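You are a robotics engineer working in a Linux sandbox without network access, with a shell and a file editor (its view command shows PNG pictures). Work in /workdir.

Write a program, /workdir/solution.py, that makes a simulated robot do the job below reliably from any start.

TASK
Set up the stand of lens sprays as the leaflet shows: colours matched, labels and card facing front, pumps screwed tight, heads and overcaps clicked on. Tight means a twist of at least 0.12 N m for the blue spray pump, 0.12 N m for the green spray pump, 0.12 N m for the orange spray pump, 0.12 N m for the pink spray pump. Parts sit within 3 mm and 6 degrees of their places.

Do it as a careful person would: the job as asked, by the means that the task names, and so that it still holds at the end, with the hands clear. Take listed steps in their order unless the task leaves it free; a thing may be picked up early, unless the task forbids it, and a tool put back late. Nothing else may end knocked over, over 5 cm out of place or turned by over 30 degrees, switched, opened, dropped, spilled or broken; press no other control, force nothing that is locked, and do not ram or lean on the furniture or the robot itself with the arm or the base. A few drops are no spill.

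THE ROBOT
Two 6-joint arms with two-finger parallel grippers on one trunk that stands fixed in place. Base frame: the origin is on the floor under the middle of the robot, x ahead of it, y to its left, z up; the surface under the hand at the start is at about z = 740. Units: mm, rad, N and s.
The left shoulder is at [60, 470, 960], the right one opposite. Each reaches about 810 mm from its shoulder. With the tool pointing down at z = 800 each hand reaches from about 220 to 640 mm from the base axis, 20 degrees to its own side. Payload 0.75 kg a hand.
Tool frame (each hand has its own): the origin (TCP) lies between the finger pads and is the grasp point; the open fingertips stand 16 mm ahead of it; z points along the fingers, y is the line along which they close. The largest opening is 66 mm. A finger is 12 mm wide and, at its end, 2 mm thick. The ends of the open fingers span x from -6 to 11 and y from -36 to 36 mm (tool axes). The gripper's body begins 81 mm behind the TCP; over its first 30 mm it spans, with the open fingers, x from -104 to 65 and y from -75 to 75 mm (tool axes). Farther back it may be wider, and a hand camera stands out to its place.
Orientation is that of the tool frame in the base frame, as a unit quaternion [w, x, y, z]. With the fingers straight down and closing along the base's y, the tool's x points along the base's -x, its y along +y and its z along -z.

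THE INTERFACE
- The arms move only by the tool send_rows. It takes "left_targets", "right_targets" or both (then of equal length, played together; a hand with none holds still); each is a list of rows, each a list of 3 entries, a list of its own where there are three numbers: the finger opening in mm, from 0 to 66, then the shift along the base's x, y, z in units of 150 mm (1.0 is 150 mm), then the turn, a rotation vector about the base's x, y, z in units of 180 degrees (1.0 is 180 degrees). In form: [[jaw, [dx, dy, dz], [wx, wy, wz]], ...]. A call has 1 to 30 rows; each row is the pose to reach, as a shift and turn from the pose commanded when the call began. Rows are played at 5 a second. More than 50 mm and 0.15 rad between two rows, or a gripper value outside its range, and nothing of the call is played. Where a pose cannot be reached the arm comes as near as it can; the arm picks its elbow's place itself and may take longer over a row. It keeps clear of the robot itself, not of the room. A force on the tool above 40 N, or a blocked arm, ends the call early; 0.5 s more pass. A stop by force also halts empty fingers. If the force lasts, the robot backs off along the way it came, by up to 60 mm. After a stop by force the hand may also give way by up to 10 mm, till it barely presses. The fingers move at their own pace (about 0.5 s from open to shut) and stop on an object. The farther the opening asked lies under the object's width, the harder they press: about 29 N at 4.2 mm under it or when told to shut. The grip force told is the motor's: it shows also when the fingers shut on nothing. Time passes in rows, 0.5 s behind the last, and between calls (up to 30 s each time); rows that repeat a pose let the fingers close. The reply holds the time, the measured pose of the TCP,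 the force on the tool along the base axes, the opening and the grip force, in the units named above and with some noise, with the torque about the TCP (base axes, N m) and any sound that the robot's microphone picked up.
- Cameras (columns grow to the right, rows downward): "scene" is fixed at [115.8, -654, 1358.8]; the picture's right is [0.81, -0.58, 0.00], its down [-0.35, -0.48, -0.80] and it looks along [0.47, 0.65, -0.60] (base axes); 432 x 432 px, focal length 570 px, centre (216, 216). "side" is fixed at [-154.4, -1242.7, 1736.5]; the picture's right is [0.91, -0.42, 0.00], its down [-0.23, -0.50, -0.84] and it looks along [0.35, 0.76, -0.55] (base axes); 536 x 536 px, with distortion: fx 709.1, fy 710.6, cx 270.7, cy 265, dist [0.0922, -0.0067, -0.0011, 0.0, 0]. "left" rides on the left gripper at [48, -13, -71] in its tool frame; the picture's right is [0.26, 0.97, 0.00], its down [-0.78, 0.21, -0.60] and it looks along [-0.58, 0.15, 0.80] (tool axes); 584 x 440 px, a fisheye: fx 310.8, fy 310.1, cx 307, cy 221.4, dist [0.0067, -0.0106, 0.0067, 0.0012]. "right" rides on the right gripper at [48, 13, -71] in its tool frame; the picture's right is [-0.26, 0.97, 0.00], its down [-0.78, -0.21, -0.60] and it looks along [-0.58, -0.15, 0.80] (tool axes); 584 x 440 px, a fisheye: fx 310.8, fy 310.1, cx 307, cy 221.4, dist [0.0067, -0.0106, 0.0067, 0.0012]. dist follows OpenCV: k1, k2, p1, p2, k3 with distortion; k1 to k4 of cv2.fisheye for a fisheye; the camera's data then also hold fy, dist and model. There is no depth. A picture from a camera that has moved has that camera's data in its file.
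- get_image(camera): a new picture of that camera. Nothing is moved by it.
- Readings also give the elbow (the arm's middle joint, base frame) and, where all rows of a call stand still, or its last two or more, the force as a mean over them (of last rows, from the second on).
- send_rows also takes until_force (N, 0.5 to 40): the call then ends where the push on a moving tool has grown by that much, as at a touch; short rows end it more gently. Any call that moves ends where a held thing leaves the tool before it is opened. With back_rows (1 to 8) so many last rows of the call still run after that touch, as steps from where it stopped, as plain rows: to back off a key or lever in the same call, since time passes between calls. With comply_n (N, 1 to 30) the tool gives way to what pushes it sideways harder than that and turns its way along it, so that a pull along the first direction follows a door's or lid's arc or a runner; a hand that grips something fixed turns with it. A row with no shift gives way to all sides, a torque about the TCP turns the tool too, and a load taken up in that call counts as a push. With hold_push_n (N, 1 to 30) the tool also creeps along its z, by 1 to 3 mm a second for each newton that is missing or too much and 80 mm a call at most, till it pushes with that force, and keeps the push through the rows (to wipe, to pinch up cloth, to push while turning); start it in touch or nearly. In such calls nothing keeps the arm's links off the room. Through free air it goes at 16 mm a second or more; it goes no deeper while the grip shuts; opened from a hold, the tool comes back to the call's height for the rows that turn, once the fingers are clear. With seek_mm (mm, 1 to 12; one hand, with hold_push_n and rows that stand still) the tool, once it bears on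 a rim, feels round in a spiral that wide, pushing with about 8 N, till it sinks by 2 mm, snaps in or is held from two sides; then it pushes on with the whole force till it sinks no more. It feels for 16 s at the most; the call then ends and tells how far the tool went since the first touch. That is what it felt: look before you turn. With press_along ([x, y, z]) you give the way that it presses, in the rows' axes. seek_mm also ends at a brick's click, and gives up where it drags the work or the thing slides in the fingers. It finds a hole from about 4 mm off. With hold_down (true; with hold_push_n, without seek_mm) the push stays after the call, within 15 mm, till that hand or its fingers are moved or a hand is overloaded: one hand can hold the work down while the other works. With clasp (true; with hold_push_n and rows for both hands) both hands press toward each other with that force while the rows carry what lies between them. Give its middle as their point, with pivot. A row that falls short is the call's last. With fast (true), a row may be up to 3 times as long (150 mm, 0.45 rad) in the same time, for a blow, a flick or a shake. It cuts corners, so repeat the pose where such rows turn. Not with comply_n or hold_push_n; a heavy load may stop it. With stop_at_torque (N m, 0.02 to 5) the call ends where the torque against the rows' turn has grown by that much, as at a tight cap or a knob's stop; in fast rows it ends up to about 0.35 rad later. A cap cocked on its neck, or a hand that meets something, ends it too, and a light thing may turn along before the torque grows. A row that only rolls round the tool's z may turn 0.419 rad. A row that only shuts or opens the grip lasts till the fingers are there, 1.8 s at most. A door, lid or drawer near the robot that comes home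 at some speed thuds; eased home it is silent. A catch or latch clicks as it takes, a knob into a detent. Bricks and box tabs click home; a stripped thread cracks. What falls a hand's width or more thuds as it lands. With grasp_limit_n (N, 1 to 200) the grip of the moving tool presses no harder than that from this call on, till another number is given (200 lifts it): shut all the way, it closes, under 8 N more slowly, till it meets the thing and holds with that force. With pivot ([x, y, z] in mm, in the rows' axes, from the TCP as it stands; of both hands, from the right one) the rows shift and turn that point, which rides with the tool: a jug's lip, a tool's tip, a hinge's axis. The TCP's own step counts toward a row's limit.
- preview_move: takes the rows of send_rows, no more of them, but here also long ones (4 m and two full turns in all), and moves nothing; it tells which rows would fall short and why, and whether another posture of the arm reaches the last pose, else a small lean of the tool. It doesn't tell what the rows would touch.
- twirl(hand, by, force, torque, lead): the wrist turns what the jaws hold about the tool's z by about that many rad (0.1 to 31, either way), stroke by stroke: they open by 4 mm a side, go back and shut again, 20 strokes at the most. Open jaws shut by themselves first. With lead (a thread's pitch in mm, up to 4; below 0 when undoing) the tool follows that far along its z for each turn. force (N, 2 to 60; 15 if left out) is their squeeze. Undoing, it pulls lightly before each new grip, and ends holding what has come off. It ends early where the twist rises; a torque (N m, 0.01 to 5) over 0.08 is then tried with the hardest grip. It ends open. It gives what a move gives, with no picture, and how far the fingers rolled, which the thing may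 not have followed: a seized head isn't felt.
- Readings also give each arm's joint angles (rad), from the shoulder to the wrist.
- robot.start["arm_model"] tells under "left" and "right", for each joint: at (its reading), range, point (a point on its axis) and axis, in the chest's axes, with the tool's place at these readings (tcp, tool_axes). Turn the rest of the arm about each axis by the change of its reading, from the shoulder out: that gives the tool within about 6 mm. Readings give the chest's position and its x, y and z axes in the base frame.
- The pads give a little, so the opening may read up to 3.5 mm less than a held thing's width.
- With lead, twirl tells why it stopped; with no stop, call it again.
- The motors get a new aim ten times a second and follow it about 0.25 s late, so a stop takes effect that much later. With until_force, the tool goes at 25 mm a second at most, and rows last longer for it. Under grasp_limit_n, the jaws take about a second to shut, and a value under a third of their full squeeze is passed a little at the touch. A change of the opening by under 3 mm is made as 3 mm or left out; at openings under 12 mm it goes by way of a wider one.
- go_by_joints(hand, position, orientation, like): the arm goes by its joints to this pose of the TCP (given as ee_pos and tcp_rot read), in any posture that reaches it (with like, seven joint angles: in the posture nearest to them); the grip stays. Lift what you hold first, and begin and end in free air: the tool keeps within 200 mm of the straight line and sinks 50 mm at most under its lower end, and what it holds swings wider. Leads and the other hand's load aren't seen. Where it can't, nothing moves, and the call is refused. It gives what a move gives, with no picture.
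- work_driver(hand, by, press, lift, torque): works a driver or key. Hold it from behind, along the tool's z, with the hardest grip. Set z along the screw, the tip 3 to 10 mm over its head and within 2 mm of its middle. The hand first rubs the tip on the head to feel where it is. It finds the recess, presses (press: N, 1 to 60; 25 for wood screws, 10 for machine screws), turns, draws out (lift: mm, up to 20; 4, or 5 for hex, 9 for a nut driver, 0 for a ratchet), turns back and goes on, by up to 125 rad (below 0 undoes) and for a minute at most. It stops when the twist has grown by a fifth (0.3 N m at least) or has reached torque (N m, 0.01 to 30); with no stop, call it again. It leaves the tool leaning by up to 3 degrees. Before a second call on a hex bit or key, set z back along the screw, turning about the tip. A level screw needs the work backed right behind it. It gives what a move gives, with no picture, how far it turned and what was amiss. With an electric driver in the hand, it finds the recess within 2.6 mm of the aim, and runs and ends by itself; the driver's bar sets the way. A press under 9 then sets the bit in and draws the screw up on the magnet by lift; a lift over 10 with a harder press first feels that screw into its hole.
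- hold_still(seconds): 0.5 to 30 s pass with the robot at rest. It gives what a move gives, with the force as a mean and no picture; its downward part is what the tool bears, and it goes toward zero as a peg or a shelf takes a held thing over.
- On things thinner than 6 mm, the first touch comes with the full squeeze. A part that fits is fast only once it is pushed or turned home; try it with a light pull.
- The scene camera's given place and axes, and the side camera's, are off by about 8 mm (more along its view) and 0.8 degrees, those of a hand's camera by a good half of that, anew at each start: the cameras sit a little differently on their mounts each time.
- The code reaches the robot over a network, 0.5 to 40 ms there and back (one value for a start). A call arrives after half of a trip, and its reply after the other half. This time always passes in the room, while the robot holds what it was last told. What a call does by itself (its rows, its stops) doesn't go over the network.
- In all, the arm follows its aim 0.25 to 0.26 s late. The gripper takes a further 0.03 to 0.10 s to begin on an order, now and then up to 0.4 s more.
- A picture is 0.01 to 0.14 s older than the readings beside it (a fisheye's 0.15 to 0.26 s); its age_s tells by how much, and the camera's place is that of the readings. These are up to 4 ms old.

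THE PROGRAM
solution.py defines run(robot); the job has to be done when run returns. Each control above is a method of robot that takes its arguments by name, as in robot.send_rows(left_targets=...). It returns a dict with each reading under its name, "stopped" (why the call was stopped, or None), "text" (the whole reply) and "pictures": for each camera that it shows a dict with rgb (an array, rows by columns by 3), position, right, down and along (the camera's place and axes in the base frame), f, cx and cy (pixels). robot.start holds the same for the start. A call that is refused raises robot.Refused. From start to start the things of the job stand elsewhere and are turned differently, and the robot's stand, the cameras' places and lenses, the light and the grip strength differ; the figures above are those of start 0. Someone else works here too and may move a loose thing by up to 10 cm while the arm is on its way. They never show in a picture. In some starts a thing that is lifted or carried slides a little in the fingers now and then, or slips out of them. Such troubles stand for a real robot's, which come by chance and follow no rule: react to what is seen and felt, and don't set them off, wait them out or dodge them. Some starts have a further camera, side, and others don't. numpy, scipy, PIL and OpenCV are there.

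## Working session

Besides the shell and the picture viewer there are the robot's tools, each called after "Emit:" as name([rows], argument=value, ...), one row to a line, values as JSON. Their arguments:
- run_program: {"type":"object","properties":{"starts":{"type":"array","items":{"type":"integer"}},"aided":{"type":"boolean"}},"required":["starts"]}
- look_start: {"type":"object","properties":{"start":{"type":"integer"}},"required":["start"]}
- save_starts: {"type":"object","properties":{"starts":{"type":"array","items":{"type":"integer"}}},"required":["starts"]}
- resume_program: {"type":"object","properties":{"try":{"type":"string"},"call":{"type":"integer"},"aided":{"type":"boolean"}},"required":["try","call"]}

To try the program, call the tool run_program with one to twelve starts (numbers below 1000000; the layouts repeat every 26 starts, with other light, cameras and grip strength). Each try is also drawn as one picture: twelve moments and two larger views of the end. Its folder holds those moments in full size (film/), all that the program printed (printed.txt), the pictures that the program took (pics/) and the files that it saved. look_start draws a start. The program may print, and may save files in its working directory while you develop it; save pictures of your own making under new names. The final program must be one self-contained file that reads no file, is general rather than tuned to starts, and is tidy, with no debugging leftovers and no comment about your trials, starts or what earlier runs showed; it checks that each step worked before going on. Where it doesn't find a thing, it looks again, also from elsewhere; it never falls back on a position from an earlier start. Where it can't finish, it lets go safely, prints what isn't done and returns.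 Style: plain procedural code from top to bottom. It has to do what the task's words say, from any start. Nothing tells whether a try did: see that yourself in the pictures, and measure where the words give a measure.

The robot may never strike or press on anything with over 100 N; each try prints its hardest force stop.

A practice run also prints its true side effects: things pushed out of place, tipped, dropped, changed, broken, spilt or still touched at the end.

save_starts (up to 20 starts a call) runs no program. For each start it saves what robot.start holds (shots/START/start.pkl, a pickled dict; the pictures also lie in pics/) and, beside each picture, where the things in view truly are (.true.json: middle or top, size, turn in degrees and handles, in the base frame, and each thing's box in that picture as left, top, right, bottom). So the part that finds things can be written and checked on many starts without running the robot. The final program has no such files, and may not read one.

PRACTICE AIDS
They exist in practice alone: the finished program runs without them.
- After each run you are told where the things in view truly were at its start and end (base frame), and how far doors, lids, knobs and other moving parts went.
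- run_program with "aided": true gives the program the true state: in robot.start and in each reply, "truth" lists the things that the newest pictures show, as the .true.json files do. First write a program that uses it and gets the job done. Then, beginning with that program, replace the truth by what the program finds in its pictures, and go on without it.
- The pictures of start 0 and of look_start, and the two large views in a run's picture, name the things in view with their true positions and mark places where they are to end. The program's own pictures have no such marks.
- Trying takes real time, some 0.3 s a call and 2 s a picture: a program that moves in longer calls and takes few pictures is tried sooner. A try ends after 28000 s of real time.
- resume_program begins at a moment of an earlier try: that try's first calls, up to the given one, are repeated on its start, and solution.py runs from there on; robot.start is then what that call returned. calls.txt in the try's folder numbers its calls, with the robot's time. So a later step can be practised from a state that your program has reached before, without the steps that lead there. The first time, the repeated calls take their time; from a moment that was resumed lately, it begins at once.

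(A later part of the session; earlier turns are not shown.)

```bash
cd /workdir && cat src/a_arm.py src/b_move.py src/c_cam.py
```

```text
"""Sets up the stand of lens sprays: bottles, pumps, heads, overcaps and header card."""
import cv2
import numpy as np
from scipy import sparse
from scipy.sparse.csgraph import connected_components
from scipy.spatial import ConvexHull
from scipy.spatial.transform import Rotation

# ---------------------------------------------------------------- frames and arm geometry
# A pose is a 4 x 4 matrix in the base frame; lengths are in mm, angles in rad.

HANDS = ("left", "right")
SIDE = {"left": -1.0, "right": 1.0}
OTHER = {"left": "right", "right": "left"}
UPPER_ARM, FOREARM, TOOL_LENGTH, ELBOW_BEND = 305.85, 300.0, 199.7, 0.196
TOOL_AXES = np.array([[0.0, 0, 1], [0, 1, 0], [-1, 0, 0]])
# the joint angles that moves are planned in, and the wider stops that the motors' aim is kept in
JOINT_LOW = np.array([-1.2, -1.0, 0.44, -2.0, 0.25, -2.9])
JOINT_HIGH = np.array([2.6, 1.2, 2.75, 2.0, 2.1, 2.9])
JOINT_STOPS = np.array([[-2.9, -1.7, 0.3, -2.9, -1.7, -2.95], [2.9, 1.218, 3.0, 2.9, 2.17, 2.95]])
UP, FRONT = np.array([0.0, 0, 1]), np.array([-1.0, 0, 0])
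DEG = np.pi / 180

STATE = {}


class Failed(Exception):
    """A step could not be done."""


def turn(axis, angle):
    """Rotation matrices about the x (0), y (1) or z (2) axis."""
    angle = np.asarray(angle, float)
    i, j = (axis + 1) % 3, (axis + 2) % 3
    rot = np.zeros(angle.shape + (3, 3))
    rot[..., axis, axis] = 1
    rot[..., i, i] = rot[..., j, j] = np.cos(angle)
    rot[..., j, i] = np.sin(angle)
    rot[..., i, j] = -np.sin(angle)
    return rot


def pose(place=(0, 0, 0), rot=np.eye(3)):
    place = np.asarray(place, float)
    frame = np.zeros(np.broadcast_shapes(place.shape[:-1], rot.shape[:-2]) + (4, 4))
    frame[..., :3, :3], frame[..., :3, 3], frame[..., 3, 3] = rot, place, 1
    return frame


def inverse(frame):
    return np.linalg.inv(frame)


def moved(frame, shift):
    return pose(frame[..., :3, 3] + shift, frame[..., :3, :3])


def apply(frame, points):
    return np.asarray(points, float) @ frame[..., :3, :3].swapaxes(-1, -2) + (
        frame[..., None, :3, 3] if np.ndim(points) > 1 else frame[..., :3, 3])


def rotvec(rot):
    return Rotation.from_matrix(rot).as_rotvec()


def spin(vector):
    return Rotation.from_rotvec(vector).as_matrix()


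def norm(vectors):
    return np.linalg.norm(vectors, axis=-1)


def unit(vectors):
    return vectors / (norm(vectors)[..., None] + 1e-12)


def wrap(angle):
    return (angle + np.pi) % (2 * np.pi) - np.pi


def aimed(heading, pitch, roll=0.0):
    """Tool axes with the fingers pointing along a heading and pitched down."""
    return turn(2, heading) @ turn(1, pitch) @ turn(0, roll) @ TOOL_AXES


def shoulder(hand):
    return np.array([60.0, -470 * SIDE[hand], 960])


def linkage(hand, q):
    """Tool pose, joint places and joint axes for one or many sets of six joint angles."""
    side, q = SIDE[hand], np.moveaxis(np.asarray(q, float), -1, 0)
    waist = turn(2, side * q[0])
    base = shoulder(hand) + 0 * waist[..., 2]
    elbow = base + (waist @ turn(1, q[1] + ELBOW_BEND))[..., 2] * UPPER_ARM
    fore = waist @ turn(1, q[1] + q[2] - np.pi / 2)
    wrist = elbow + fore[..., 0] * FOREARM
    bent = fore @ turn(0, side * q[3]) @ turn(1, q[4])
    tool = pose(wrist + bent[..., 0] * TOOL_LENGTH, bent @ turn(0, side * q[5]) @ TOOL_AXES)
    places = np.stack([base, base, elbow, wrist, wrist, wrist], -2)
    axes = np.stack([side * waist[..., 2], waist[..., 1], waist[..., 1],
                     side * fore[..., 0], bent[..., 1], side * bent[..., 0]], -2)
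    return tool, places, axes


def forward(hand, q):
    return linkage(hand, q)[0]


def jacobian(hand, q, point):
    """Shift of a point on the tool and turn of the tool for each joint's turn."""
    _, places, axes = linkage(hand, q)
    return np.vstack([np.cross(axes, point - places).T, axes.T])


def solve_joints(hand, tool):
    """Joint angles for one or many tool poses; a pose out of reach gives a stretched arm."""
    side, rot = SIDE[hand], tool[..., :3, :3]
    wrist = tool[..., :3, 3] - rot[..., 2] * TOOL_LENGTH - shoulder(hand)
    cosine = (norm(wrist) ** 2 - UPPER_ARM ** 2 - FOREARM ** 2) / (2 * UPPER_ARM * FOREARM)
    bend = np.arccos(np.clip(cosine, -1, 0.99))
    waist = np.arctan2(wrist[..., 1], wrist[..., 0])
    lean = np.arctan2(norm(wrist[..., :2]), wrist[..., 2]) - np.arctan2(
        FOREARM * np.sin(bend), UPPER_ARM + FOREARM * np.cos(bend))
    rest = (turn(2, waist) @ turn(1, lean + bend - np.pi / 2)).swapaxes(-1, -2) @ rot @ TOOL_AXES.T
    return np.stack([side * waist, lean - ELBOW_BEND, bend + ELBOW_BEND,
                     side * np.arctan2(rest[..., 1, 0], -rest[..., 2, 0]),
                     np.arccos(np.clip(rest[..., 0, 0], -1, 1)),
                     side * np.arctan2(rest[..., 0, 1], rest[..., 0, 2])], -1)


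def joint_room(hand, tool):
    """How far the joint nearest to its limit is from it (below 0: out of reach)."""
    q = solve_joints(hand, tool) - STATE["offset"][hand]
    return np.minimum(q - JOINT_LOW, JOINT_HIGH - q).min(-1)


# ---------------------------------------------------------------- moving the soft arms
# Joint angles here are true ones: the reading plus the calibrated offset. The motors' aim
# lies beyond them by the sag under gravity, the friction and a bias that is learnt on the way.

FRICTION = np.array([0.0012, 0.012, 0.005, 0.0035, 0.005, 0.003])
STIFFNESS = np.array([400.0, 250, 220, 150, 100, 20]) * 1000


def call(name, **arguments):
    try:
        reply = getattr(STATE["robot"], name)(**arguments)
    except STATE["robot"].Refused as refusal:
        raise Failed(f"{name} was refused: {refusal}")
    if "left_ee_pos" in reply:
        STATE["reading"] = reply
    heard = reply["text"].partition("heard:")[2]
    STATE["snaps"] = max(STATE["snaps"] + ("snap" in heard) - ("pop" in heard), 0)
    return reply


def read_arm(hand, reading):
    """Joint angles and tool pose as the motors report them."""
    q = np.array(reading[hand + "_joint angles"], float)[[0, 1, 3, 4, 5, 6]]
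    return q, pose(reading[hand + "_ee_pos"], forward(hand, q)[:3, :3])


def joints(hand):
    return read_arm(hand, STATE["reading"])[0] + STATE["offset"][hand]


def tool_pose(hand, reading=None):
    q, tool = read_arm(hand, reading or STATE["reading"])
    return moved(forward(hand, q + STATE["offset"][hand]), tool[:3, 3] - forward(hand, q)[:3, 3])


def opening(hand):
    return STATE["reading"][hand + "_grip_width"]


def sag(hand, q):
    tool, _, axes = linkage(hand, q)
    lever = axes @ np.cross(tool[:3, 2], -UP)
    fore = np.cos(q[1] + q[2] - np.pi / 2)
    return np.array([0, 16 * (np.sin(q[1] + ELBOW_BEND) + 0.6 * fore + 0.15 * lever[1]),
                     7 * (fore + 0.25 * lever[2]), 10 * lever[3], 6 * lever[4], 0]) / 1000


def play(hand, aims, jaw=None, pace=30.0, rest=0, **options):
    """Takes the motors' aim through joint angles, at so many mm a row."""
    if jaw is not None:
        STATE["jaw"][hand] = float(np.clip(jaw, 0, 66))
    path = [STATE["aim"][hand]]
    for aim in np.clip(np.reshape(aims, (-1, 6)), *JOINT_STOPS):
        line = np.linspace(path[-1], aim, 9)
        tools = forward(hand, line)
        turns = norm(rotvec(tools[1:, :3, :3] @ tools[:-1, :3, :3].swapaxes(1, 2)))
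        rows = max(8 * norm(np.diff(tools[:, :3, 3], axis=0)).max() / pace, 8 * turns.max() / 0.14,
                   np.abs(aim - path[-1]).max() / 0.2, 1)
        path += list(np.linspace(path[-1], aim, int(np.ceil(rows)) + 1)[1:])
    path = path[1:] + [path[-1]] * rest
    for part in np.array_split(np.array(path), (len(path) + 23) // 24):
        begin, tools = forward(hand, STATE["aim"][hand]), forward(hand, part)
        shifts = (tools[:, :3, 3] - begin[:3, 3]) / 150
        turns = rotvec(tools[:, :3, :3] @ begin[:3, :3].T) / np.pi
        rows = [[STATE["jaw"][hand], s.tolist(), t.tolist()] for s, t in zip(shifts, turns)]
        reply = call("send_rows", **{hand + "_targets": rows}, **options)
        if reply["stopped"] or "out of reach" in reply["text"]:
            resume(hand)
            raise Failed(f"the {hand} arm was stopped: {reply['stopped'] or 'out of reach'}")
        STATE["aim"][hand] = part[-1]


def resume(hand):
    """Gives the motors a known aim, at the place where the arm is."""
    q = joints(hand)
    STATE["aim"][hand], STATE["drag"][hand], STATE["known"][hand] = q - STATE["offset"][hand], np.zeros(6), False
    aim = np.clip(STATE["aim"][hand] - sag(hand, q) + STATE["bias"][hand], *JOINT_STOPS)
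    tool = forward(hand, aim)
    call("go_by_joints", hand=hand, position=tool[:3, 3].tolist(),
         orientation=np.roll(Rotation.from_matrix(tool[:3, :3]).as_quat(), 1).tolist(),
         like=np.insert(aim, 2, 0).tolist())
    STATE["aim"][hand], STATE["known"][hand] = aim, True


def drive(hand, path, force=None, point=None, **options):
    """Goes through true joint angles; with a force, the arm leans on a point with it."""
    aims, last, drag = [], joints(hand), STATE["drag"][hand]
    for q in path:
        drag = np.where(np.abs(q - last) > 0.0012, np.sign(q - last), drag)
        aim = q - STATE["offset"][hand] - sag(hand, q) + FRICTION * drag + STATE["bias"][hand]
        if force is not None:
            aim = aim + jacobian(hand, q, point)[:3].T @ force / STIFFNESS
        aims.append(aim)
        last = q
    STATE["drag"][hand] = drag
    play(hand, aims, **options)


def learn_bias(hand):
    """After a move in free air: what the aim holds beyond sag and friction."""
    q = joints(hand)
    bias = STATE["aim"][hand] - q + STATE["offset"][hand] + sag(hand, q) - FRICTION * STATE["drag"][hand]
    STATE["bias"][hand] = np.clip(bias, -0.035, 0.035)


def line_to(hand, goal, step=12.0):
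    """Joint angles along the straight way to a tool pose."""
    begin = tool_pose(hand)
    shift, twist = goal[:3, 3] - begin[:3, 3], rotvec(goal[:3, :3] @ begin[:3, :3].T)
    share = np.linspace(0, 1, int(max(norm(shift) / step, norm(twist) / 0.1)) + 2)[1:, None]
    tools = pose(begin[:3, 3] + share * shift, spin(share * twist) @ begin[:3, :3])
    path = np.clip(solve_joints(hand, tools), *(JOINT_STOPS + STATE["offset"][hand]))
    if norm((forward(hand, path) - tools)[:, :3, 3]).max() > 15 or path[:, 4].min() < 0.05:
        raise Failed(f"the {hand} arm cannot reach along its way")
    return path


def slide(hand, goal, step=12.0, **options):
    drive(hand, line_to(hand, goal, step), **options)
    learn_bias(hand)


def miss_at(hand, goal, spot, height=None):
    """How far a spot of the tool, and the tool's turn, are off a goal once the shoulder has swung it to a height."""
    tool = tool_pose(hand)
    miss = np.r_[apply(tool, spot) - apply(goal, spot), rotvec(tool[:3, :3] @ goal[:3, :3].T)]
    swing = jacobian(hand, joints(hand), apply(tool, spot))[:, 1]
    return miss if height is None else miss + swing * (height - miss[2]) / swing[2]


def steer(hand, spot, miss, drop, follow):
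    """One small step: the shoulder drops, the other joints follow by their own measure, the light ones undo a miss."""
    slopes, light = jacobian(hand, joints(hand), apply(tool_pose(hand), spot)), [0, 3, 4, 5]
    weight, change = np.r_[3, 3, 0.5, np.full(3, 70.0)], np.zeros(6)
    part = slopes[:, light] * weight[:, None]
    change[light] = -np.linalg.solve(part.T @ part + 150 * np.eye(4), part.T @ (miss * weight * (1, 1, 0, 1, 1, 1)))
    whole = slopes * np.repeat([1, 300], 3)[:, None]
    plumb = np.linalg.solve(whole.T @ whole + np.diag([0, 0, 2500, 0, 0, 0]), -whole[2])
    change += plumb * follow
    change[1] -= (drop + follow * slopes[2] @ plumb) / slopes[2, 1]
    drag = np.where(np.abs(change) > (0.0003, np.inf, np.inf, 0.0008, 0.0008, 0.003), np.sign(change), STATE["drag"][hand])
    drag[1] = 1 if drop else drag[1]
    aim = STATE["aim"][hand] + change + 0.7 * FRICTION * (drag - STATE["drag"][hand])
    STEERS.append([hand, change, STATE["drag"][hand], drag, aim - STATE["aim"][hand], joints(hand), tool_pose(hand)])
    STATE["drag"][hand] = drag
    play(hand, [aim], pace=4)
    STEERS[-1] += [joints(hand), tool_pose(hand)]


def descend(hand, goal, spot, entry=0.0, lowest=0.0, step=4.0, within=0.45):
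    """Lowers a spot of the tool along the plumb line through its goal, steering it to the entry.

    It bears on something when it lags more than the sticky shoulder usually makes it.
    Returns the height over the goal at which it ends.
    """
    lag, usual, waited, hover = 0.0, None, 0, max(entry + 2, lowest)
    level = height = miss_at(hand, goal, spot)[2]
    trace = []
    for _ in range(60):
        near, guided = entry - 1.5 < height < entry + 5, height < entry - 0.5
        miss = miss_at(hand, goal, spot, entry if near else level)
        astray = not guided and norm(miss[:2]) > within
        wait = astray and height < hover + 1.5 and waited < 7
        bears = lag - (4.0 if usual is None else usual) > (4.5 if height < entry + 2 else 15)
        if bears or STATE["snaps"] or (height < lowest + 0.8 and not wait):
            break
        drop = 0 if wait else min(step, height - (hover if height > hover + 1.5 else lowest))
        follow, level = (0, entry) if near else (level - height + drop / 2, height - drop / 2)
        steer(hand, spot, 0.8 * miss * astray, drop, follow)
        sunk = height - miss_at(hand, goal, spot)[2]
        if drop and sunk > max(0.4 * drop, 0.9):
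            usual = max(lag, lag + drop - sunk, -np.inf if usual is None else usual)
        lag, waited, height = lag + (drop - sunk) * (drop > 0), waited + wait, height - sunk
        trace.append("(%.1f)%.1f/%.1f" % (norm(miss[:2]), drop, sunk))
    note("    desc", " ".join(trace), miss[:2], round(height, 1), "STOP" * bool(bears))
    return height


def rub(hand, goal, spot):
    """Moves a spot that bears on a rim round its goal in a growing spiral, till it sinks."""
    height = miss_at(hand, goal, spot)[2]
    trace = []
    for step in range(24):
        aside = turn(2, step * 50 * DEG)[:, 0] * (0.8 + 0.12 * step)
        steer(hand, spot, 0.8 * miss_at(hand, moved(goal, aside), spot), 0.2, 0)
        trace.append("%.1f,%.1f,%.1f" % tuple(miss_at(hand, goal, spot)[:3]))
        if miss_at(hand, goal, spot)[2] < height - 1.5:
            break
    note("    RUB", step, round(height, 1), " ".join(trace), STATE["reading"][hand + "_wrist_force"])


def lift(hand, height):
    """Draws the hand straight up, unless its load snaps on; no joint is sent on ahead of those that stick."""
    begin = tool_pose(hand)
    drive(hand, line_to(hand, moved(begin, 4 * UP)), pace=4)
    for _ in range(int(height / 5) + 7):
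        risen = (tool_pose(hand) - begin)[2, 3]
        note("   lift", (tool_pose(hand) - begin)[:3, 3], rotvec(tool_pose(hand)[:3, :3] @ begin[:3, :3].T) / DEG)
        if STATE["snaps"]:
            return
        if risen > height - 3:
            return learn_bias(hand)
        play(hand, [STATE["aim"][hand] + 0.85 * (solve_joints(hand, moved(begin, (risen + 7) * UP)) - joints(hand))], pace=4)
    raise Failed(f"the {hand} hand's load is stuck")


def set_jaw(hand, jaw, **options):
    play(hand, [], jaw=jaw, rest=3, **options)


def take_over(robot):
    STATE.update(robot=robot, reading=robot.start, things={}, lens={}, known={}, snaps=0)
    for name in ("offset", "mount", "aim", "drag", "bias"):
        STATE[name] = {hand: np.zeros(6) for hand in HANDS}
    STATE["jaw"] = {hand: 66.0 for hand in HANDS}
    for hand in HANDS:
        resume(hand)


# ---------------------------------------------------------------- cameras

def make_view(hand, picture, reading):
    """A hand camera's picture together with the arm's readings at that moment."""
    q, tool = read_arm(hand, reading)
    left, _, right = np.linalg.svd(np.array([picture["right"], picture["down"], picture["along"]]).T)
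    view = {"hand": hand, "rgb": np.asarray(picture["rgb"], np.uint8), "q": q,
            "slip": tool[:3, 3] - forward(hand, q)[:3, 3],
            "mount": inverse(tool) @ pose(picture["position"], left @ right),
            "focal": np.array([picture["f"], picture["fy"]]),
            "middle": np.array([picture["cx"], picture["cy"]]), "dist": np.asarray(picture["dist"]),
            "hands": {h: (tool_pose(h, reading), reading[h + "_grip_width"]) for h in HANDS}}
    place_view(view, STATE["offset"][hand], STATE["mount"][hand])
    return view


def camera_pose(view, offset, mount):
    tool = moved(forward(view["hand"], view["q"] + offset), view["slip"])
    return tool, tool @ pose(view["mount"][:3, 3] + mount[:3], spin(mount[3:]) @ view["mount"][:3, :3])


def place_view(view, offset, mount):
    tool, view["eye"] = camera_pose(view, offset, mount)
    view["hands"][view["hand"]] = (tool, view["hands"][view["hand"]][1])


def look(hand):
    picture = call("get_image", camera=hand)["pictures"][hand]
    return make_view(hand, picture, STATE["reading"])


def bent_angle(view, angle):
    k = view["dist"]
    return 1 + angle ** 2 * (k[0] + angle ** 2 * (k[1] + angle ** 2 * (k[2] + angle ** 2 * k[3])))


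def project(view, points):
    """Pixels of points of the base frame."""
    local = (points - view["eye"][:3, 3]) @ view["eye"][:3, :3]
    angle = np.minimum(np.arctan2(norm(local[..., :2]), local[..., 2]), 1.5)
    return view["middle"] + view["focal"] * unit(local[..., :2]) * (angle * bent_angle(view, angle))[..., None]


def local_rays(view, pixels):
    flat = (np.asarray(pixels, float) - view["middle"]) / view["focal"]
    angle = norm(flat)
    for _ in range(5):
        angle = norm(flat) / bent_angle(view, angle)
    return np.concatenate([unit(flat) * np.sin(angle)[..., None], np.cos(angle)[..., None]], -1)


def rays(view, pixels):
    return local_rays(view, pixels) @ view["eye"][:3, :3].T


def in_picture(view, pixels, margin=2):
    rows, columns = view["rgb"].shape[:2]
    return ((pixels >= margin) & (pixels <= (columns - 1 - margin, rows - 1 - margin))).all(-1) & (
        norm((pixels - view["middle"]) / view["focal"]) < 1.05)


def sample(image, pixels):
    """Interpolated values of an image at pixels."""
    flat = np.asarray(pixels, np.float32).reshape(-1, 2)
    padded = np.resize(flat, (len(flat) // 1000 + 1, 1000, 2))
    values = cv2.remap(image, padded, None, cv2.INTER_LINEAR)
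    return values.reshape((-1,) + image.shape[2:])[:len(flat)].reshape(np.shape(pixels)[:-1] + image.shape[2:])


# ---------------------------------------------------------------- self-calibration
# The readings are off by an angle at each joint, and each camera sits a little askew.
# Both are found by bundle adjustment over picture features seen from many postures.

def feature_tracks(views):
    """For features seen in three pictures or more: picture number, feature number and ray."""
    sift = cv2.SIFT_create(nfeatures=1200, contrastThreshold=0.015)
    pixels, marks = [], []
    for view in views:
        points, described = sift.detectAndCompute(cv2.cvtColor(view["rgb"], cv2.COLOR_RGB2GRAY), None)
        pixels.append(np.array([point.pt for point in points]) - 0.25)
        marks.append(np.sqrt(described / described.sum(1, keepdims=True)))
    first = np.cumsum([0] + [len(p) for p in pixels])
    world = [rays(view, p) for view, p in zip(views, pixels)]
    links = []
    for i in range(len(views)):
        for j in range(i):
            gap = np.sqrt(np.maximum(2 - 2 * marks[i] @ marks[j].T, 0))
            b, two = gap.argmin(1), np.partition(gap, 1, axis=1)
            a = np.nonzero((two[:, 0] < 0.72 * two[:, 1]) & (gap.argmin(0)[b] == np.arange(len(b))))[0]
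            b = b[a]
            base = unit(views[i]["eye"][:3, 3] - views[j]["eye"][:3, 3])
            across = np.abs((unit(np.cross(base, world[i][a])) * world[j][b]).sum(1))
            keep = (across < 0.1) & (norm(pixels[i][a] - pixels[j][b]) > 4)
            if keep.sum() >= 10:
                links.append(np.c_[a + first[i], b + first[j]][keep])
    if not links:
        raise Failed("the pictures have too little in common to calibrate the arms")
    links = np.vstack(links)
    graph = sparse.coo_matrix((np.ones(len(links)), links.T), shape=(first[-1],) * 2)
    track = connected_components(graph, directed=False)[1]
    shot = np.repeat(np.arange(len(views)), np.diff(first))
    counts = np.zeros((track.max() + 1, len(views)), int)
    np.add.at(counts, (track, shot), 1)
    keep = ((counts.sum(1) >= 3) & (counts.max(1) == 1))[track]
    seen = np.vstack([local_rays(view, p) for view, p in zip(views, pixels)])
    return shot[keep], np.unique(track[keep], return_inverse=True)[1], seen[keep]


def calibrate(views):
    """Finds joint offsets and camera mounts; returns the features' places in the base frame."""
    shot, track, seen = feature_tracks(views)
    count, total = len(views), track.max() + 1
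    spread = np.r_[np.tile([.015, .008, .008, .04, .025, .03, .25, .25, .25, .002, .002, .003], 2),
                   np.tile([.25, .25, .25, .0008, .0008, .0008], count)]
    unknown = np.zeros(len(spread))

    def eye(number, values):
        own = values[12 * HANDS.index(views[number]["hand"]):][:12]
        frame = camera_pose(views[number], own[:6], STATE["mount"][views[number]["hand"]] + own[6:])[1]
        wobble = values[24 + 6 * number:][:6]
        return pose(frame[:3, 3] + wobble[:3], spin(wobble[3:]) @ frame[:3, :3])

    for step in range(22):
        eyes = np.array([eye(i, unknown) for i in range(count)])
        chain = np.zeros((6 * count, len(unknown)))
        chain[:, 24:] = np.eye(6 * count)
        for i in range(count):
            for k in 12 * HANDS.index(views[i]["hand"]) + np.arange(12):
                nudged = eye(i, unknown + 1e-5 * (np.arange(len(unknown)) == k))
                chain[6 * i:6 * i + 6, k] = np.r_[nudged[:3, 3] - eyes[i, :3, 3],
                                                  rotvec(nudged[:3, :3] @ eyes[i, :3, :3].T)] / 1e-5
        origin, ray = eyes[shot, :3, 3], np.einsum("nij,nj->ni", eyes[shot, :3, :3], seen)
        across = np.eye(3) - ray[:, :, None] * ray[:, None]
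        scale, weight = max(0.05 * 0.75 ** step, 0.0015), np.ones(len(shot))
        for _ in range(4):
            hold, pull = np.zeros((total, 3, 3)) + 1e-12 * np.eye(3), np.zeros((total, 3))
            np.add.at(hold, track, across * weight[:, None, None])
            np.add.at(pull, track, np.einsum("nij,nj->ni", across, origin) * weight[:, None])
            points = np.linalg.solve(hold, pull[..., None])[..., 0]
            far, miss = norm(points[track] - origin), unit(points[track] - origin) - ray
            trust = (far > 80) / (1 + (norm(miss) / scale) ** 2) ** 2
            weight = trust / (far + 1) ** 2 + 1e-12
        root = np.sqrt(trust)[:, None, None] / max(scale, 0.002)
        by_point = across / (far[:, None, None] + 1) * root
        by_eye = np.concatenate([-by_point, -np.cross(ray[:, None], np.eye(3)) * root], 2)
        lines = np.arange(len(shot) + 1)
        of_eye = sparse.bsr_matrix((by_eye, shot, lines), shape=(3 * len(shot), 6 * count)).tocsr()
        of_point = sparse.bsr_matrix((by_point, track, lines), shape=(3 * len(shot), 3 * total)).tocsr()
        blocks = np.zeros((total, 3, 3)) + 1e-6 * np.eye(3)
        np.add.at(blocks, track, by_point.swapaxes(1, 2) @ by_point)
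        loose = sparse.bsr_matrix((np.linalg.inv(blocks), np.arange(total), np.arange(total + 1))).tocsr()
        mixed, error = of_eye.T @ of_point, (miss * root[:, 0]).ravel()
        normal = chain.T @ (of_eye.T @ of_eye - mixed @ loose @ mixed.T).toarray() @ chain
        slope = chain.T @ (of_eye.T @ error - mixed @ (loose @ (of_point.T @ error)))
        unknown -= np.linalg.solve(normal + np.diag(spread ** -2.0), slope + unknown / spread ** 2)
    good = norm(miss) < 0.004
    for number, hand in enumerate(HANDS):
        if good[np.array([view["hand"] == hand for view in views])[shot]].sum() < 200:
            raise Failed(f"the {hand} arm could not be calibrated")
    eyes = [eye(number, unknown) for number in range(count)]
    for number, hand in enumerate(HANDS):
        STATE["offset"][hand] = unknown[12 * number:][:6]
        STATE["mount"][hand] = STATE["mount"][hand] + unknown[12 * number + 6:][:6]
    for view, frame in zip(views, eyes):
        place_view(view, STATE["offset"][view["hand"]], STATE["mount"][view["hand"]])
        view["eye"] = frame
    return points[np.bincount(track, good) >= 3]
```

```bash
cd /workdir && (./mk.sh dev/stop.py dev/j.py; (timeout 560 python3 dev/findtest.py 023_start7 023_start3 023_start6 023_start0 > /tmp/ft.txt 2>&1 &) ; (timeout 560 python3 dev/plantest.py 0 18 6 14 15 19 > /tmp/pt.txt 2>&1 &) ); cat src/d_shape.py src/e_see.py src/f_plan.py
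```

```text
# ---------------------------------------------------------------- shapes
# A thing is a dict with its kind, its colour and its pose: in the base frame, or in the tool
# frame of the hand that holds it. Its own z points up and its front faces its own -x.

COLOURS = ("blue", "green", "orange", "pink")
FIXED = ("mat", "stand", "holder", "fixtures")
POCKETS = {colour: np.array([-14.5, 90 - 60 * k, 10]) for k, colour in enumerate(COLOURS)}
SEATS = {"pump": 62 * UP, "head": 23 * UP, "cap": 14.9 * UP}
SLOT, GROOVE = np.array([30.5, 0, 10]), np.array([120.0, 160, 0])


def solid(corners, paint=None, rounding=0.0):
    """A convex solid: corners, face planes, and points on its edges with both faces' normals."""
    corners = np.asarray(corners, float)
    hull, edges = ConvexHull(corners), []
    normals = hull.equations[:, :3]
    for face, neighbours in enumerate(hull.neighbors):
        for k, other in enumerate(neighbours):
            if other > face and normals[face] @ normals[other] < 0.9999:
                a, b = corners[np.delete(hull.simplices[face], k)]
                count = int(np.ceil(norm(b - a) ** 0.75 / 1.6))
                edges += [[a + (b - a) * (i + 0.5) / count, unit(b - a), normals[face], normals[other]]
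                          for i in range(count)]
    middle = (corners.min(0) + corners.max(0)) / 2
    return {"corners": corners, "planes": np.unique(hull.equations.round(4), axis=0), "paint": paint, "rounding": rounding,
            "edges": np.array(edges), "middle": middle, "radius": norm(corners - middle).max()}


def block(half_x, half_y, low, high, corner=0.0, paint=None, rounding=0.0, at=(0, 0)):
    """An upright prism with rounded corners: one radius, or one for each corner."""
    angles = (np.arange(24) + 0.5) * 15 * DEG
    ring, corner = np.c_[np.cos(angles), np.sin(angles)], np.repeat(np.broadcast_to(corner, 4), 6)[:, None]
    ring = np.sign(ring) * ((half_x, half_y) - corner) + ring * corner * 1.004 + at
    return solid([[x, y, z] for x, y in np.unique(ring, axis=0) for z in (low, high)], paint, rounding)


def rod(radius, low, high, paint=None, rounding=0.0):
    return block(radius, radius, low, high, radius, paint, rounding)


def finger(side, stations):
    return solid([[x, PAD[1] + side * y, z] for z, x0, x1, y0, y1 in stations for x in (x0, x1) for y in (y0, y1)])


PAD, FINGERTIP = np.array([2.7, 0.7, 0]), np.array([7.6, 0.7, 16])
FINGER = np.array([[16, -2.1, 7.6, 0, 2.65], [-20, -14.9, 15.1, 3.55, 17.4], [-36, -22, 18.5, 5, 24],
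                   [-47, -27, 26, 6, 28], [-80, -24, 22, 7, 28]])
SHAPES = {
    "bottle": [block(16.7, 16.7, 0, 62, 3.8, "own"), rod(8.2, 58, 74, "own")],
    "pump": [rod(12.55, 0, 14.8, "own", 1.6), rod(8.95, 10, 20.1, "own", 1.8), rod(1.95, 20.1, 29.9, "white", 1.7),
             rod(1.5, -50, 3, "white")],
    "head": [block(6.65, 6.65, 0, 14.1, (3.2, 3.2, 6.65, 6.65), "own"),
             solid(rod(2.15, 6.4, 6.8)["corners"] @ turn(1, np.pi / 2) + 9.5 * UP, "white")],
    "cap": [rod(11, 0, 26.8, "own")],
    "card": [block(1.5, 110, 0, 170)] + [block(0.1, 24.4, 24, 117.3, 0, colour, at=(-1.6, 53.75 * (1.5 - k)))
                                         for k, colour in enumerate(COLOURS)],
    "stand": [block(44.8, 134.9, 0, 30, 6, "dark"), block(1.9, 110.5, 28.4, 28.5, 0, "shade", at=SLOT[:2])] + [
        block(17.4, 17.4, 28.4, 28.5, 0, "shade", at=place[:2]) for place in POCKETS.values()],
    "holder": [block(14.8, 122, 0, 18, at=GROOVE[:2]), block(1.85, 110.3, 17.9, 18, 0, "shade", at=GROOVE[:2])],
    "fixtures": [block(20, 120, 0, 56, at=(117, -168)), block(30, 400, -10, 290, at=(185, -335)),
                 block(170, 150, -10, 60, at=(-25, -480)), block(20, 900, -10, 600, at=(305, 0))],
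    "mat": [block(171, 295, -9, 0, at=(-24, 0)), block(600, 900, -30, -9)],
}
FINGERS = {side: [finger(side, FINGER[:3]), finger(side, FINGER[2:])] for side in (-1, 1)}


def the(kind, colour=None):
    if (kind, colour) not in STATE["things"]:
        raise Failed(f"the {colour} {kind} is not found")
    return STATE["things"][kind, colour]


def place_of(thing, view=None):
    """A thing's pose in the base frame, now or when a picture was taken."""
    if not thing.get("hand"):
        return thing["pose"]
    return (view["hands"][thing["hand"]][0] if view else tool_pose(thing["hand"])) @ thing["pose"]


def riders(base):
    """The things that sit on a base, and those that sit on them."""
    seated = [thing for thing in STATE["things"].values() if thing.get("base") is base]
    return seated + [top for thing in seated for top in riders(thing)]


def put(thing, frame):
    """Gives a thing a new pose; its riders go along."""
    change = frame @ inverse(thing["pose"])
    for rider in riders(thing):
        rider["pose"] = change @ rider["pose"]
    thing["pose"] = frame


def seat_on(thing, base, seat):
    """Has a thing sit on a base, at a pose in the base's frame."""
    put(thing, base["pose"] @ seat)
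    thing.update(base=base, seat=seat)


def paint_of(thing, part):
    return thing["colour"] if part["paint"] == "own" else part["paint"]


def crossing(part, frame, eye, points, grow):
    """Where lines from an eye (0) through points (1) enter a solid; infinite if they miss it."""
    back = inverse(frame)
    start, way = apply(back, eye), (points - eye) @ back[:3, :3].T
    if norm(np.cross(part["middle"] - start, unit(way))).min() > part["radius"] + grow:
        return np.full(len(points), np.inf)
    gap, speed = part["planes"] @ np.append(start, 1) - grow, way @ part["planes"][:, :3].T + 1e-9
    enter = np.where(speed < 0, -gap / speed, 0).max(1)
    return np.where(enter < np.where(speed > 0, -gap / speed, np.inf).min(1), enter, np.inf)


def among(item, items):
    return any(item is other for other in items)


def in_sight(view, points, things=(), part=None, paint=None):
    """Which points neither fingers nor things hide; the given things, or this part of them, don't count.

    With a paint, things of that paint also hide the points that lie before them.
    """
    eye, clear = view["eye"][:3, 3], np.ones(len(points), bool)
    if not len(points):
        return clear
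    reached = 1 - 1.5 / norm(points - eye)
    for tool, jaw in view["hands"].values():
        for side, pieces in FINGERS.items():
            for piece in pieces:
                clear &= crossing(piece, tool @ pose((0, side * jaw / 2, 0)), eye, points, 1.0) > 1
    for other in STATE["things"].values():
        for piece in SHAPES[other["kind"]] if other["kind"] != "mat" else ():
            if piece["paint"] == "shade":
                continue
            if not among(other, things) or (part is not None and piece is not part):
                alike = paint is not None and paint_of(other, piece) == paint
                enter = crossing(piece, place_of(other, view), eye, points, 3.0 if alike else 0.4)
                clear &= np.isinf(enter) if alike else enter > reached
    return clear
# ---------------------------------------------------------------- measuring things in pictures

HUES = {"blue": (222, 32, 0.35), "green": (125, 48, 0.3), "orange": (22, 13, 0.68), "pink": (335, 30, 0.33)}


def ramp(values, middle, width):
    return np.clip((values - middle) / width + 0.5, 0, 1)


def likeness(rgb, paint):
    """How much colours look like a paint, from 0 to 1."""
    hsv = cv2.cvtColor(np.float32(rgb).reshape(-1, 1, 3) / 255, cv2.COLOR_RGB2HSV).reshape(np.shape(rgb))
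    hue, strength, light = np.moveaxis(hsv, -1, 0)
    if paint == "dark":
        return ramp(-light, -0.45, 0.2) * ramp(rgb[..., 2] + 14.0 - 0.85 * rgb[..., 0], 0, 14)
    if paint == "shade":
        return -2 * np.log(light + 0.05)
    if paint == "white":
        return ramp(-strength, -0.3, 0.25)
    middle, spread, least = HUES[paint]
    return ramp(spread - np.abs(wrap((hue - middle) * DEG)) / DEG, 0, 8) * ramp(strength, least, 0.14) * ramp(light, 0.1, 0.06)


def outline(view, thing, part, frame):
    """A part's outline as far as it shows: points in the thing's frame, pixels, outward directions."""
    points, along, first, second = np.moveaxis(part["edges"], 1, 0)
    to_eye = apply(inverse(frame), view["eye"][:3, 3]) - points
    rim = (first * to_eye).sum(1) * (second * to_eye).sum(1) < 0
    points, along, outward = points[rim], along[rim], unit(first + second)[rim]
    across = unit(np.cross(along, to_eye[rim]))
    across *= np.sign((across * outward).sum(1))[:, None]
    points = points + part["rounding"] * (outward[:, 2:] > 0) * (across - outward / (outward * first[rim]).sum(1)[:, None])
    pixels, ahead, outside = (project(view, apply(frame, p)) for p in (points, points + along, points + across))
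    normals = unit((ahead - pixels)[:, ::-1] * (1, -1))
    normals *= np.sign((normals * (outside - pixels)).sum(1))[:, None]
    keep = in_picture(view, pixels, 6)
    keep[keep] = in_sight(view, apply(frame, points[keep]), [thing], None if part["paint"] == "shade" else part)
    return points[keep], pixels[keep], normals[keep]


def find_edges(view, pixels, normals, paint, reach):
    """The three likeliest edges along each normal: how many pixels out they lie, and their worth."""
    steps = np.arange(-reach - 4, reach + 4.5)
    spots = pixels[:, None] + steps[:, None] * normals[:, None]
    line = np.mean([sample(view["rgb"], spots + aside * normals[:, None, ::-1] * (1, -1)) for aside in (-1.2, 0, 1.2)], 0)
    windows = np.lib.stride_tricks.sliding_window_view(line, 7, axis=1)
    step = norm(windows @ np.array([0, 0.35, 0.65, 0, -0.65, -0.35, 0]))
    worth = step ** 2 / (step ** 2 + (0.1 * norm(windows.mean(-1)) + 6) ** 2)
    drop = 0 if paint is None else np.lib.stride_tricks.sliding_window_view(
        likeness(line, paint), 7, axis=1) @ np.array([1, 1, 1, 0, -1, -1, -1]) / 3
    before, peak, after = step[:, :-2], step[:, 1:-1], step[:, 2:]
    worth = (worth * np.clip(0.45 + 0.55 * drop, 0, 1))[:, 1:-1] * (peak >= before) * (peak > after)
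    shifts = steps[4:-4] + np.clip(0.5 * (before - after) / np.minimum(before - 2 * peak + after, -1e-3), -0.5, 0.5)
    best = np.argsort(-worth, axis=1)[:, :3]
    return np.take_along_axis(shifts, best, 1), np.take_along_axis(worth, best, 1)


def match_edges(slopes, shifts, worths, spread, guesses, widths):
    """The unknowns that put most outline points on an edge, and the worth of each point's edge."""
    for width in widths:
        misses = shifts - (guesses @ slopes.T)[..., None]
        pulls = worths * np.exp(-0.5 * (misses / width[:, None]) ** 2)
        chosen = pulls.argmax(2)[..., None]
        pull, miss = (np.take_along_axis(values, chosen, 2)[..., 0] for values in (pulls, misses))
        weighted = slopes.T * (0.6 * pull / width ** 2)[:, None]
        merit = 0.6 * pull.sum(1) - 0.5 * ((guesses / spread) ** 2).sum(1)
        guesses = guesses + np.linalg.solve(weighted @ slopes + np.diag(spread ** -2.0), (
            (weighted * miss[:, None]).sum(2) - guesses / spread ** 2)[..., None])[..., 0]
    return guesses[merit.argmax()], pull[merit.argmax()]


def fit(thing, views, spread, reach=8.0, swivel=0.0):
    """Moves a thing with its riders till their outlines lie on the pictures' edges; returns how well they do.

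    spread: how far the pose may be off along and about each axis; swivel: and about the thing's
    own z; reach: how far to look, in mm.
    """
    if not views:
        return 0.0
    begin, middle = thing["pose"], SHAPES[thing["kind"]][0]["middle"]
    parts = [(member, part, inverse(begin) @ member["pose"])
             for member in [thing] + riders(thing) for part in SHAPES[member["kind"]]]
    sizes = np.array([view["focal"][0] / norm(apply(place_of(thing, view), middle) - view["eye"][:3, 3]) for view in views])
    play_of = [0.1 if view["hand"] == thing.get("hand") or len(views) == 1 else 0.35 for view in views]
    spread = np.maximum(np.r_[spread, swivel, 0.15, np.repeat(play_of, 3)], 1e-6)
    unknown, chance = np.zeros(len(spread)), np.random.default_rng(0)
    for span in (reach, max(reach / 3, 1.5), 1.5):
        lines = [(np.zeros((0, len(spread))), np.zeros((0, 3)), np.zeros((0, 3)), np.zeros(0))]
        for number, view in enumerate(views):
            own = slice(8 + 3 * number, 11 + 3 * number)
            frame = moved(place_of(thing, view), unknown[own])
            carrier = (frame @ inverse(thing["pose"]))[:3, :3]
            for member, part, seat in parts:
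                points, pixels, normals = outline(view, member, part, frame @ seat)
                if len(points) < 3:
                    continue
                shifts, worths = find_edges(view, pixels, normals, paint_of(member, part),
                                            int(np.clip(span * sizes[number], 3, 45)))
                points, slope = apply(seat, points), np.zeros((len(points), len(spread)))
                slope[:, own] = np.stack([((project(view, apply(frame, points) + 0.1 * axis) - pixels) * normals).sum(1) * 10
                                          for axis in np.eye(3)], 1)
                slope[:, :3] = slope[:, own] @ carrier
                slope[:, 3:6] = np.cross((points - middle) @ thing["pose"][:3, :3].T, slope[:, :3])
                slope[:, 6] = slope[:, 3:6] @ thing["pose"][:3, 2]
                shifts, slope[:, 7] = shifts + (slope @ unknown)[:, None], 1
                lines.append((slope, shifts, worths, np.full(len(points), sizes[number])))
        slopes, shifts, worths, scales = (np.concatenate(column) for column in zip(*lines))
        count = int(np.clip(12000 / (len(slopes) + 1), 2, 60)) if span == reach else 1
        guesses = np.tile(unknown, (count, 1))
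        guesses[1:, :7] += chance.normal(size=(count - 1, 7)) * spread[:7]
        widths = [np.maximum(scales * span * share, 0.8) for share in (0.3, 0.3, 0.2, 0.12, 0.07, 0.04, 0.04, 0.04)]
        unknown, pull = match_edges(slopes, shifts, worths, spread, guesses, widths)
        rot = spin(unknown[3:6]) @ begin[:3, :3] @ turn(2, unknown[6])
        put(thing, pose(apply(begin, middle) + unknown[:3] - rot @ middle, rot))
    return pull.sum() / max(len(pull), 15)


def find_mount(hand, views):
    """Finds how a camera sits on its hand from the edges of the open fingers."""
    view = dict(views[0], rgb=np.percentile([v["rgb"] for v in views], 75, axis=0).astype(np.uint8))
    (tip, back, front, _, thick), (root, far_back, far_front, far_inner, far_outer) = FINGER[:2]
    lines = [((back, 0, tip), (far_back, far_inner, root), 14), ((front, thick, tip), (far_front, far_outer, root), 14),
             ((back, 0, tip), (front, 0, tip), 5)]
    points = np.vstack([np.linspace(a, b, count + 2)[1:-1] for a, b, count in lines])
    along = np.vstack([np.tile(unit(np.subtract(b, a)), (count, 1)) for a, b, count in lines])
    points = points + (0, view["hands"][hand][1] / 2, 0)
    points, along = np.vstack([points, points * (1, -1, 1)]) + (0, PAD[1], 0), np.vstack([along, along * (1, -1, 1)])

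    def seen(mount, where):
        view["eye"] = pose(view["mount"][:3, 3] + mount[:3], spin(mount[3:6]) @ view["mount"][:3, :3])
        return project(view, where)

    mount, spread = np.zeros(7), np.array([4, 4, 6, 0.008, 0.008, 0.008, 0.2])
    for reach in (40, 25, 12, 6, 3):
        pixels = seen(mount, points)
        normals = unit((seen(mount, points + along) - pixels)[:, ::-1] * (1, -1))
        inside = np.repeat(pixels.reshape(2, -1, 2).mean(1), len(points) // 2, 0)
        normals *= np.sign(((pixels - inside) * normals).sum(1))[:, None]
        shift, worth = (values[:, 0] for values in find_edges(view, pixels, normals, "dark", reach))
        found = worth > 0.6
        slopes = np.stack([((seen(mount + step, points) - pixels) * normals).sum(1) * 1e4
                           for step in np.eye(7) * 1e-4], 1)[found] + np.eye(7)[6]
        misses = shift[found] + slopes[:, :6] @ mount[:6]
        for _ in range(5):
            weight = 6 / (1 + ((misses - slopes @ mount) / (reach / 3)) ** 2)
            mount = np.linalg.solve((slopes.T * weight) @ slopes + np.diag(spread ** -2.0), (slopes.T * weight) @ misses)
    if (np.abs(misses - slopes @ mount) < 1).sum() < 45:
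        raise Failed(f"the fingers are not found in the {hand} camera's pictures")
    STATE["mount"][hand], STATE["lens"][hand] = mount[:6], view


# ---------------------------------------------------------------- keeping clear

def hand_balls(hand, jaw):
    """Points with radii that fill a hand, in its tool frame."""
    balls = []
    for side in (-1, 1):
        for z in (16, 10, 3, -5, -13, -20, -28, -36):
            x0, x1, y0, y1 = (np.interp(-z, -FINGER[:, 0], FINGER[:, k]) for k in range(1, 5))
            balls += [[x, side * (jaw / 2 + y), z, 0] for x in (x0, (x0 + x1) / 2, x1) for y in (y0, y1)]
        balls += [[x, side * (jaw / 2 + 17), z, 12] for x in (-15, 14) for z in (-48, -66)]
    balls += [[x, y, -95, 16] for x in (-14, 10) for y in np.linspace(-61, 61, 7)]
    balls += [[-4, 0, -125, 35], [-4, 0, -165, 36], [0, 0, -205, 42], [-78, 0, -120, 31], [-45, 0, -122, 16],
              [53, 13 * SIDE[hand], -77, 14], [36, 13 * SIDE[hand], -86, 9]]
    balls = np.array(balls, float)
    return balls + np.outer(0.03 * np.maximum(-balls[:, 2], 0), (0, 0, 0, 1)) + (0, PAD[1], 0, 0)


def arm_balls(hand, q):
    """Places along the forearm, for one or many sets of joint angles."""
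    places = linkage(hand, q)[1]
    return places[..., 3:4, :] + np.linspace(0.18, 1, 6)[:, None] * (places[..., 2:3, :] - places[..., 3:4, :])


def outer_points(thing):
    """Points that cover a thing, in its own frame."""
    points = np.vstack([part["edges"][:, 0] for part in SHAPES[thing["kind"]]])
    return points[np.unique((points / 7).round(), axis=0, return_index=True)[1]]


def load_of(hand):
    return next((thing for thing in STATE["things"].values() if thing.get("hand") == hand), None)


def gaps(points, radii, skip=(), far=40.0):
    """The distance of balls from the nearest thing, up to a limit."""
    gap = np.full(points.shape[:-1], far)
    flat, radii = points.reshape(-1, 3), np.broadcast_to(radii, gap.shape).ravel()
    for thing in STATE["things"].values():
        if among(thing, skip):
            continue
        frame, parts = place_of(thing), SHAPES[thing["kind"]]
        for part in parts[:1] if thing["kind"] in ("card", "stand", "holder") else parts:
            corners = apply(frame, part["corners"])
            near = np.nonzero(np.abs(flat[:, 2] - corners[:, 2].mean()) < np.ptp(corners[:, 2]) / 2 + far + radii)[0]
            near = near[(np.abs(flat[near] - corners.mean(0)).T < np.ptp(corners, axis=0)[:, None] / 2 + far + radii[near]).all(0)]
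            planes = part["planes"] @ inverse(frame)
            depth = (flat[near] @ planes[:, :3].T + planes[:, 3]).max(1) - radii[near]
            gap.ravel()[near] = np.minimum(gap.ravel()[near], depth)
    return gap


def clearance(hand, tools, jaw=None, skip=(), loaded=True, alone=False):
    """How far the arm and its load stay from everything else, for many tool poses."""
    balls, load = hand_balls(hand, opening(hand) if jaw is None else jaw), load_of(hand)
    if load and loaded:
        balls = np.vstack([balls, np.pad(apply(load["pose"], outer_points(load)), ((0, 0), (0, 1)))])
    points = np.concatenate([apply(tools, balls[:, :3]), arm_balls(hand, solve_joints(hand, tools))], 1)
    radii = np.r_[balls[:, 3], np.full(6, 42.0)]
    gap = gaps(points, radii, tuple(skip) + (load,))
    gap = np.minimum(gap, np.maximum(points[..., 0] - 185, points[..., 2] - 870) - radii).min(1)
    if not alone:
        other = OTHER[hand]
        coarse = np.array([[0, 0, -10, 25 + opening(other) / 4], [0, 0, -50, 35 + opening(other) / 4], [0, -45, -92, 42],
                           [0, 45, -92, 42], [45, 0, -80, 28], [-75, 0, -120, 38], [0, 0, -150, 45], [0, 0, -205, 45]])
        centres = np.vstack([apply(tool_pose(other), coarse[:, :3]), arm_balls(other, joints(other))])
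        for centre, radius in zip(centres, np.r_[coarse[:, 3], np.full(6, 45.0)]):
            gap = np.minimum(gap, (norm(points - centre) - radii).min(1) - radius - 10)
    return gap


def ways_out(hand, q):
    """First steps from joint angles into the open: none, upward ones, and those that gain the most room."""
    tool, around = forward(hand, q), unit(lattice(*[[-1, 0, 1]] * 3))
    back = unit((shoulder(hand) - tool[:3, 3]) * (1, 1, 0))
    room = sum(clearance(hand, moved(tool, far * around)) for far in (20, 40, 70)) + 4 * around @ (UP + back)
    room[joint_room(hand, moved(tool, 65 * around)) < 0] = -np.inf
    best, second = 65 * around[np.argsort(-room)[:2]]
    ways = [[45 * UP], [100 * UP + 10 * back], [170 * UP + 50 * back], [70 * UP + 120 * back],
            [best], [second], [best, best + 90 * UP + 50 * back]]
    return [[]] + [list(solve_joints(hand, moved(tool, way))) for way in ways if joint_room(hand, moved(tool, way)).min() > 0]


def route(hand, goal):
    """Joint angles of a clear way to a tool pose, or None."""
    begin, end = joints(hand), solve_joints(hand, goal)
    firsts, lasts = ways_out(hand, begin), ways_out(hand, end)
    ways = [first + last[::-1] + [end] for first in firsts for last in lasts]
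    chance = np.random.default_rng(0)
    for _ in range(40):
        via = (begin + end) / 2 + chance.normal((0, -0.35, 0.2, 0, 0, 0), (0.3, 0.25, 0.3, 0.1, 0.4, 0.3))
        if joint_room(hand, forward(hand, via)) > 0:
            ways.append(firsts[chance.integers(len(firsts))] + [via] + lasts[chance.integers(len(lasts))][::-1] + [end])
    levers, narrow = np.array([600, 600, 450, 150, 200, 100]), None
    for way in sorted(ways, key=lambda way: norm(np.diff([begin] + way, axis=0) * levers).sum()):
        path = np.vstack([[begin]] + [np.linspace(a, b, int(norm((b - a) * levers) / 14) + 2)[1:]
                                      for a, b in zip([begin] + way, way)])
        gap = clearance(hand, forward(hand, path))
        gone = np.r_[0, np.cumsum(norm(np.diff(path, axis=0) * levers))]
        wide, enough = ((gap + 2 >= np.minimum(np.minimum(gap[0] + growth * gone, gap[-1] + growth * (gone[-1] - gone)), room)).all()
                        for growth, room in ((0.1, 22), (0.02, 14)))
        if wide:
            return way
        narrow = narrow or (way if enough else None)
    return narrow


def travel(hand, goal, jaw=None, pace=34.0):
    way = route(hand, goal)
    if way is None:
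        raise Failed(f"the {hand} arm finds no clear way")
    for q in way[:-1]:
        drive(hand, [q], pace=pace)
    drive(hand, way[-1:], jaw=jaw, pace=pace, rest=1)
    if STATE["known"][hand]:
        learn_bias(hand)
    else:
        resume(hand)


def park(hand):
    goal = pose((300, -430 * SIDE[hand], 1010), aimed(0, 75 * DEG))
    if load_of(hand):
        goal = pose((390, -340 * SIDE[hand], 1060), tool_pose(hand)[:3, :3])
    if norm(tool_pose(hand)[:3, 3] - goal[:3, 3]) > 30:
        travel(hand, goal)


def watch(hand, points, things=(), earlier=(), toward=None, away=150, sinking=0.0):
    """A list of one picture of points on things from a new direction, or of none; the other hand keeps room for sinking."""
    headings, pitches, aways, slants = (grid.ravel() for grid in np.meshgrid(
        np.arange(-180, 180, 12) * DEG, np.arange(30, 116, 12) * DEG, (115, 150, 200, 270), (0.25, 0.45)))
    rots, middle, lens = aimed(headings, pitches), np.mean(points, 0), STATE["lens"][hand]
    sights = np.c_[-np.sin(slants), np.full(len(slants), -0.1 * SIDE[hand]), np.cos(slants)]
    tools = pose(middle - (rots @ (lens["mount"][:3, 3] + aways[:, None] * sights)[..., None])[..., 0], rots)
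    eyes = tools @ lens["mount"]
    backs = unit(eyes[:, :3, 3] - middle)
    cost = 0.6 * norm((solve_joints(hand, tools) - joints(hand)) * (2, 2, 2, 0.6, 0.6, 0.4)) + np.abs(aways - away) / 35
    for view in earlier:
        cost += 20 * np.maximum(np.abs(backs @ unit(view["eye"][:3, 3] - middle)) - 0.45, 0) ** 2
    if toward is not None:
        cost += 8 * (1 - backs @ unit(np.asarray(toward, float)))
    order = np.argsort(cost)
    order = order[(joint_room(hand, tools[order]) > 0.06) & (tools[order, 2, 3] > MAT_TOP + 100)]
    for part in np.array_split(order, len(order) // 150 + 1):
        part = part[clearance(hand, tools[part]) > 16]
        if len(part) and sinking:
            part = part[clearance(hand, moved(tools[part], sinking * UP)) > 10]
        for k in part:
            view = dict(lens, eye=eyes[k], hands={h: (tools[k] if h == hand else tool_pose(h), opening(h)) for h in HANDS})
            if in_picture(view, project(view, points), 25).all() and in_sight(view, points, things).all() and route(hand, tools[k]):
                travel(hand, tools[k])
                return [look(hand)]
    return []
```

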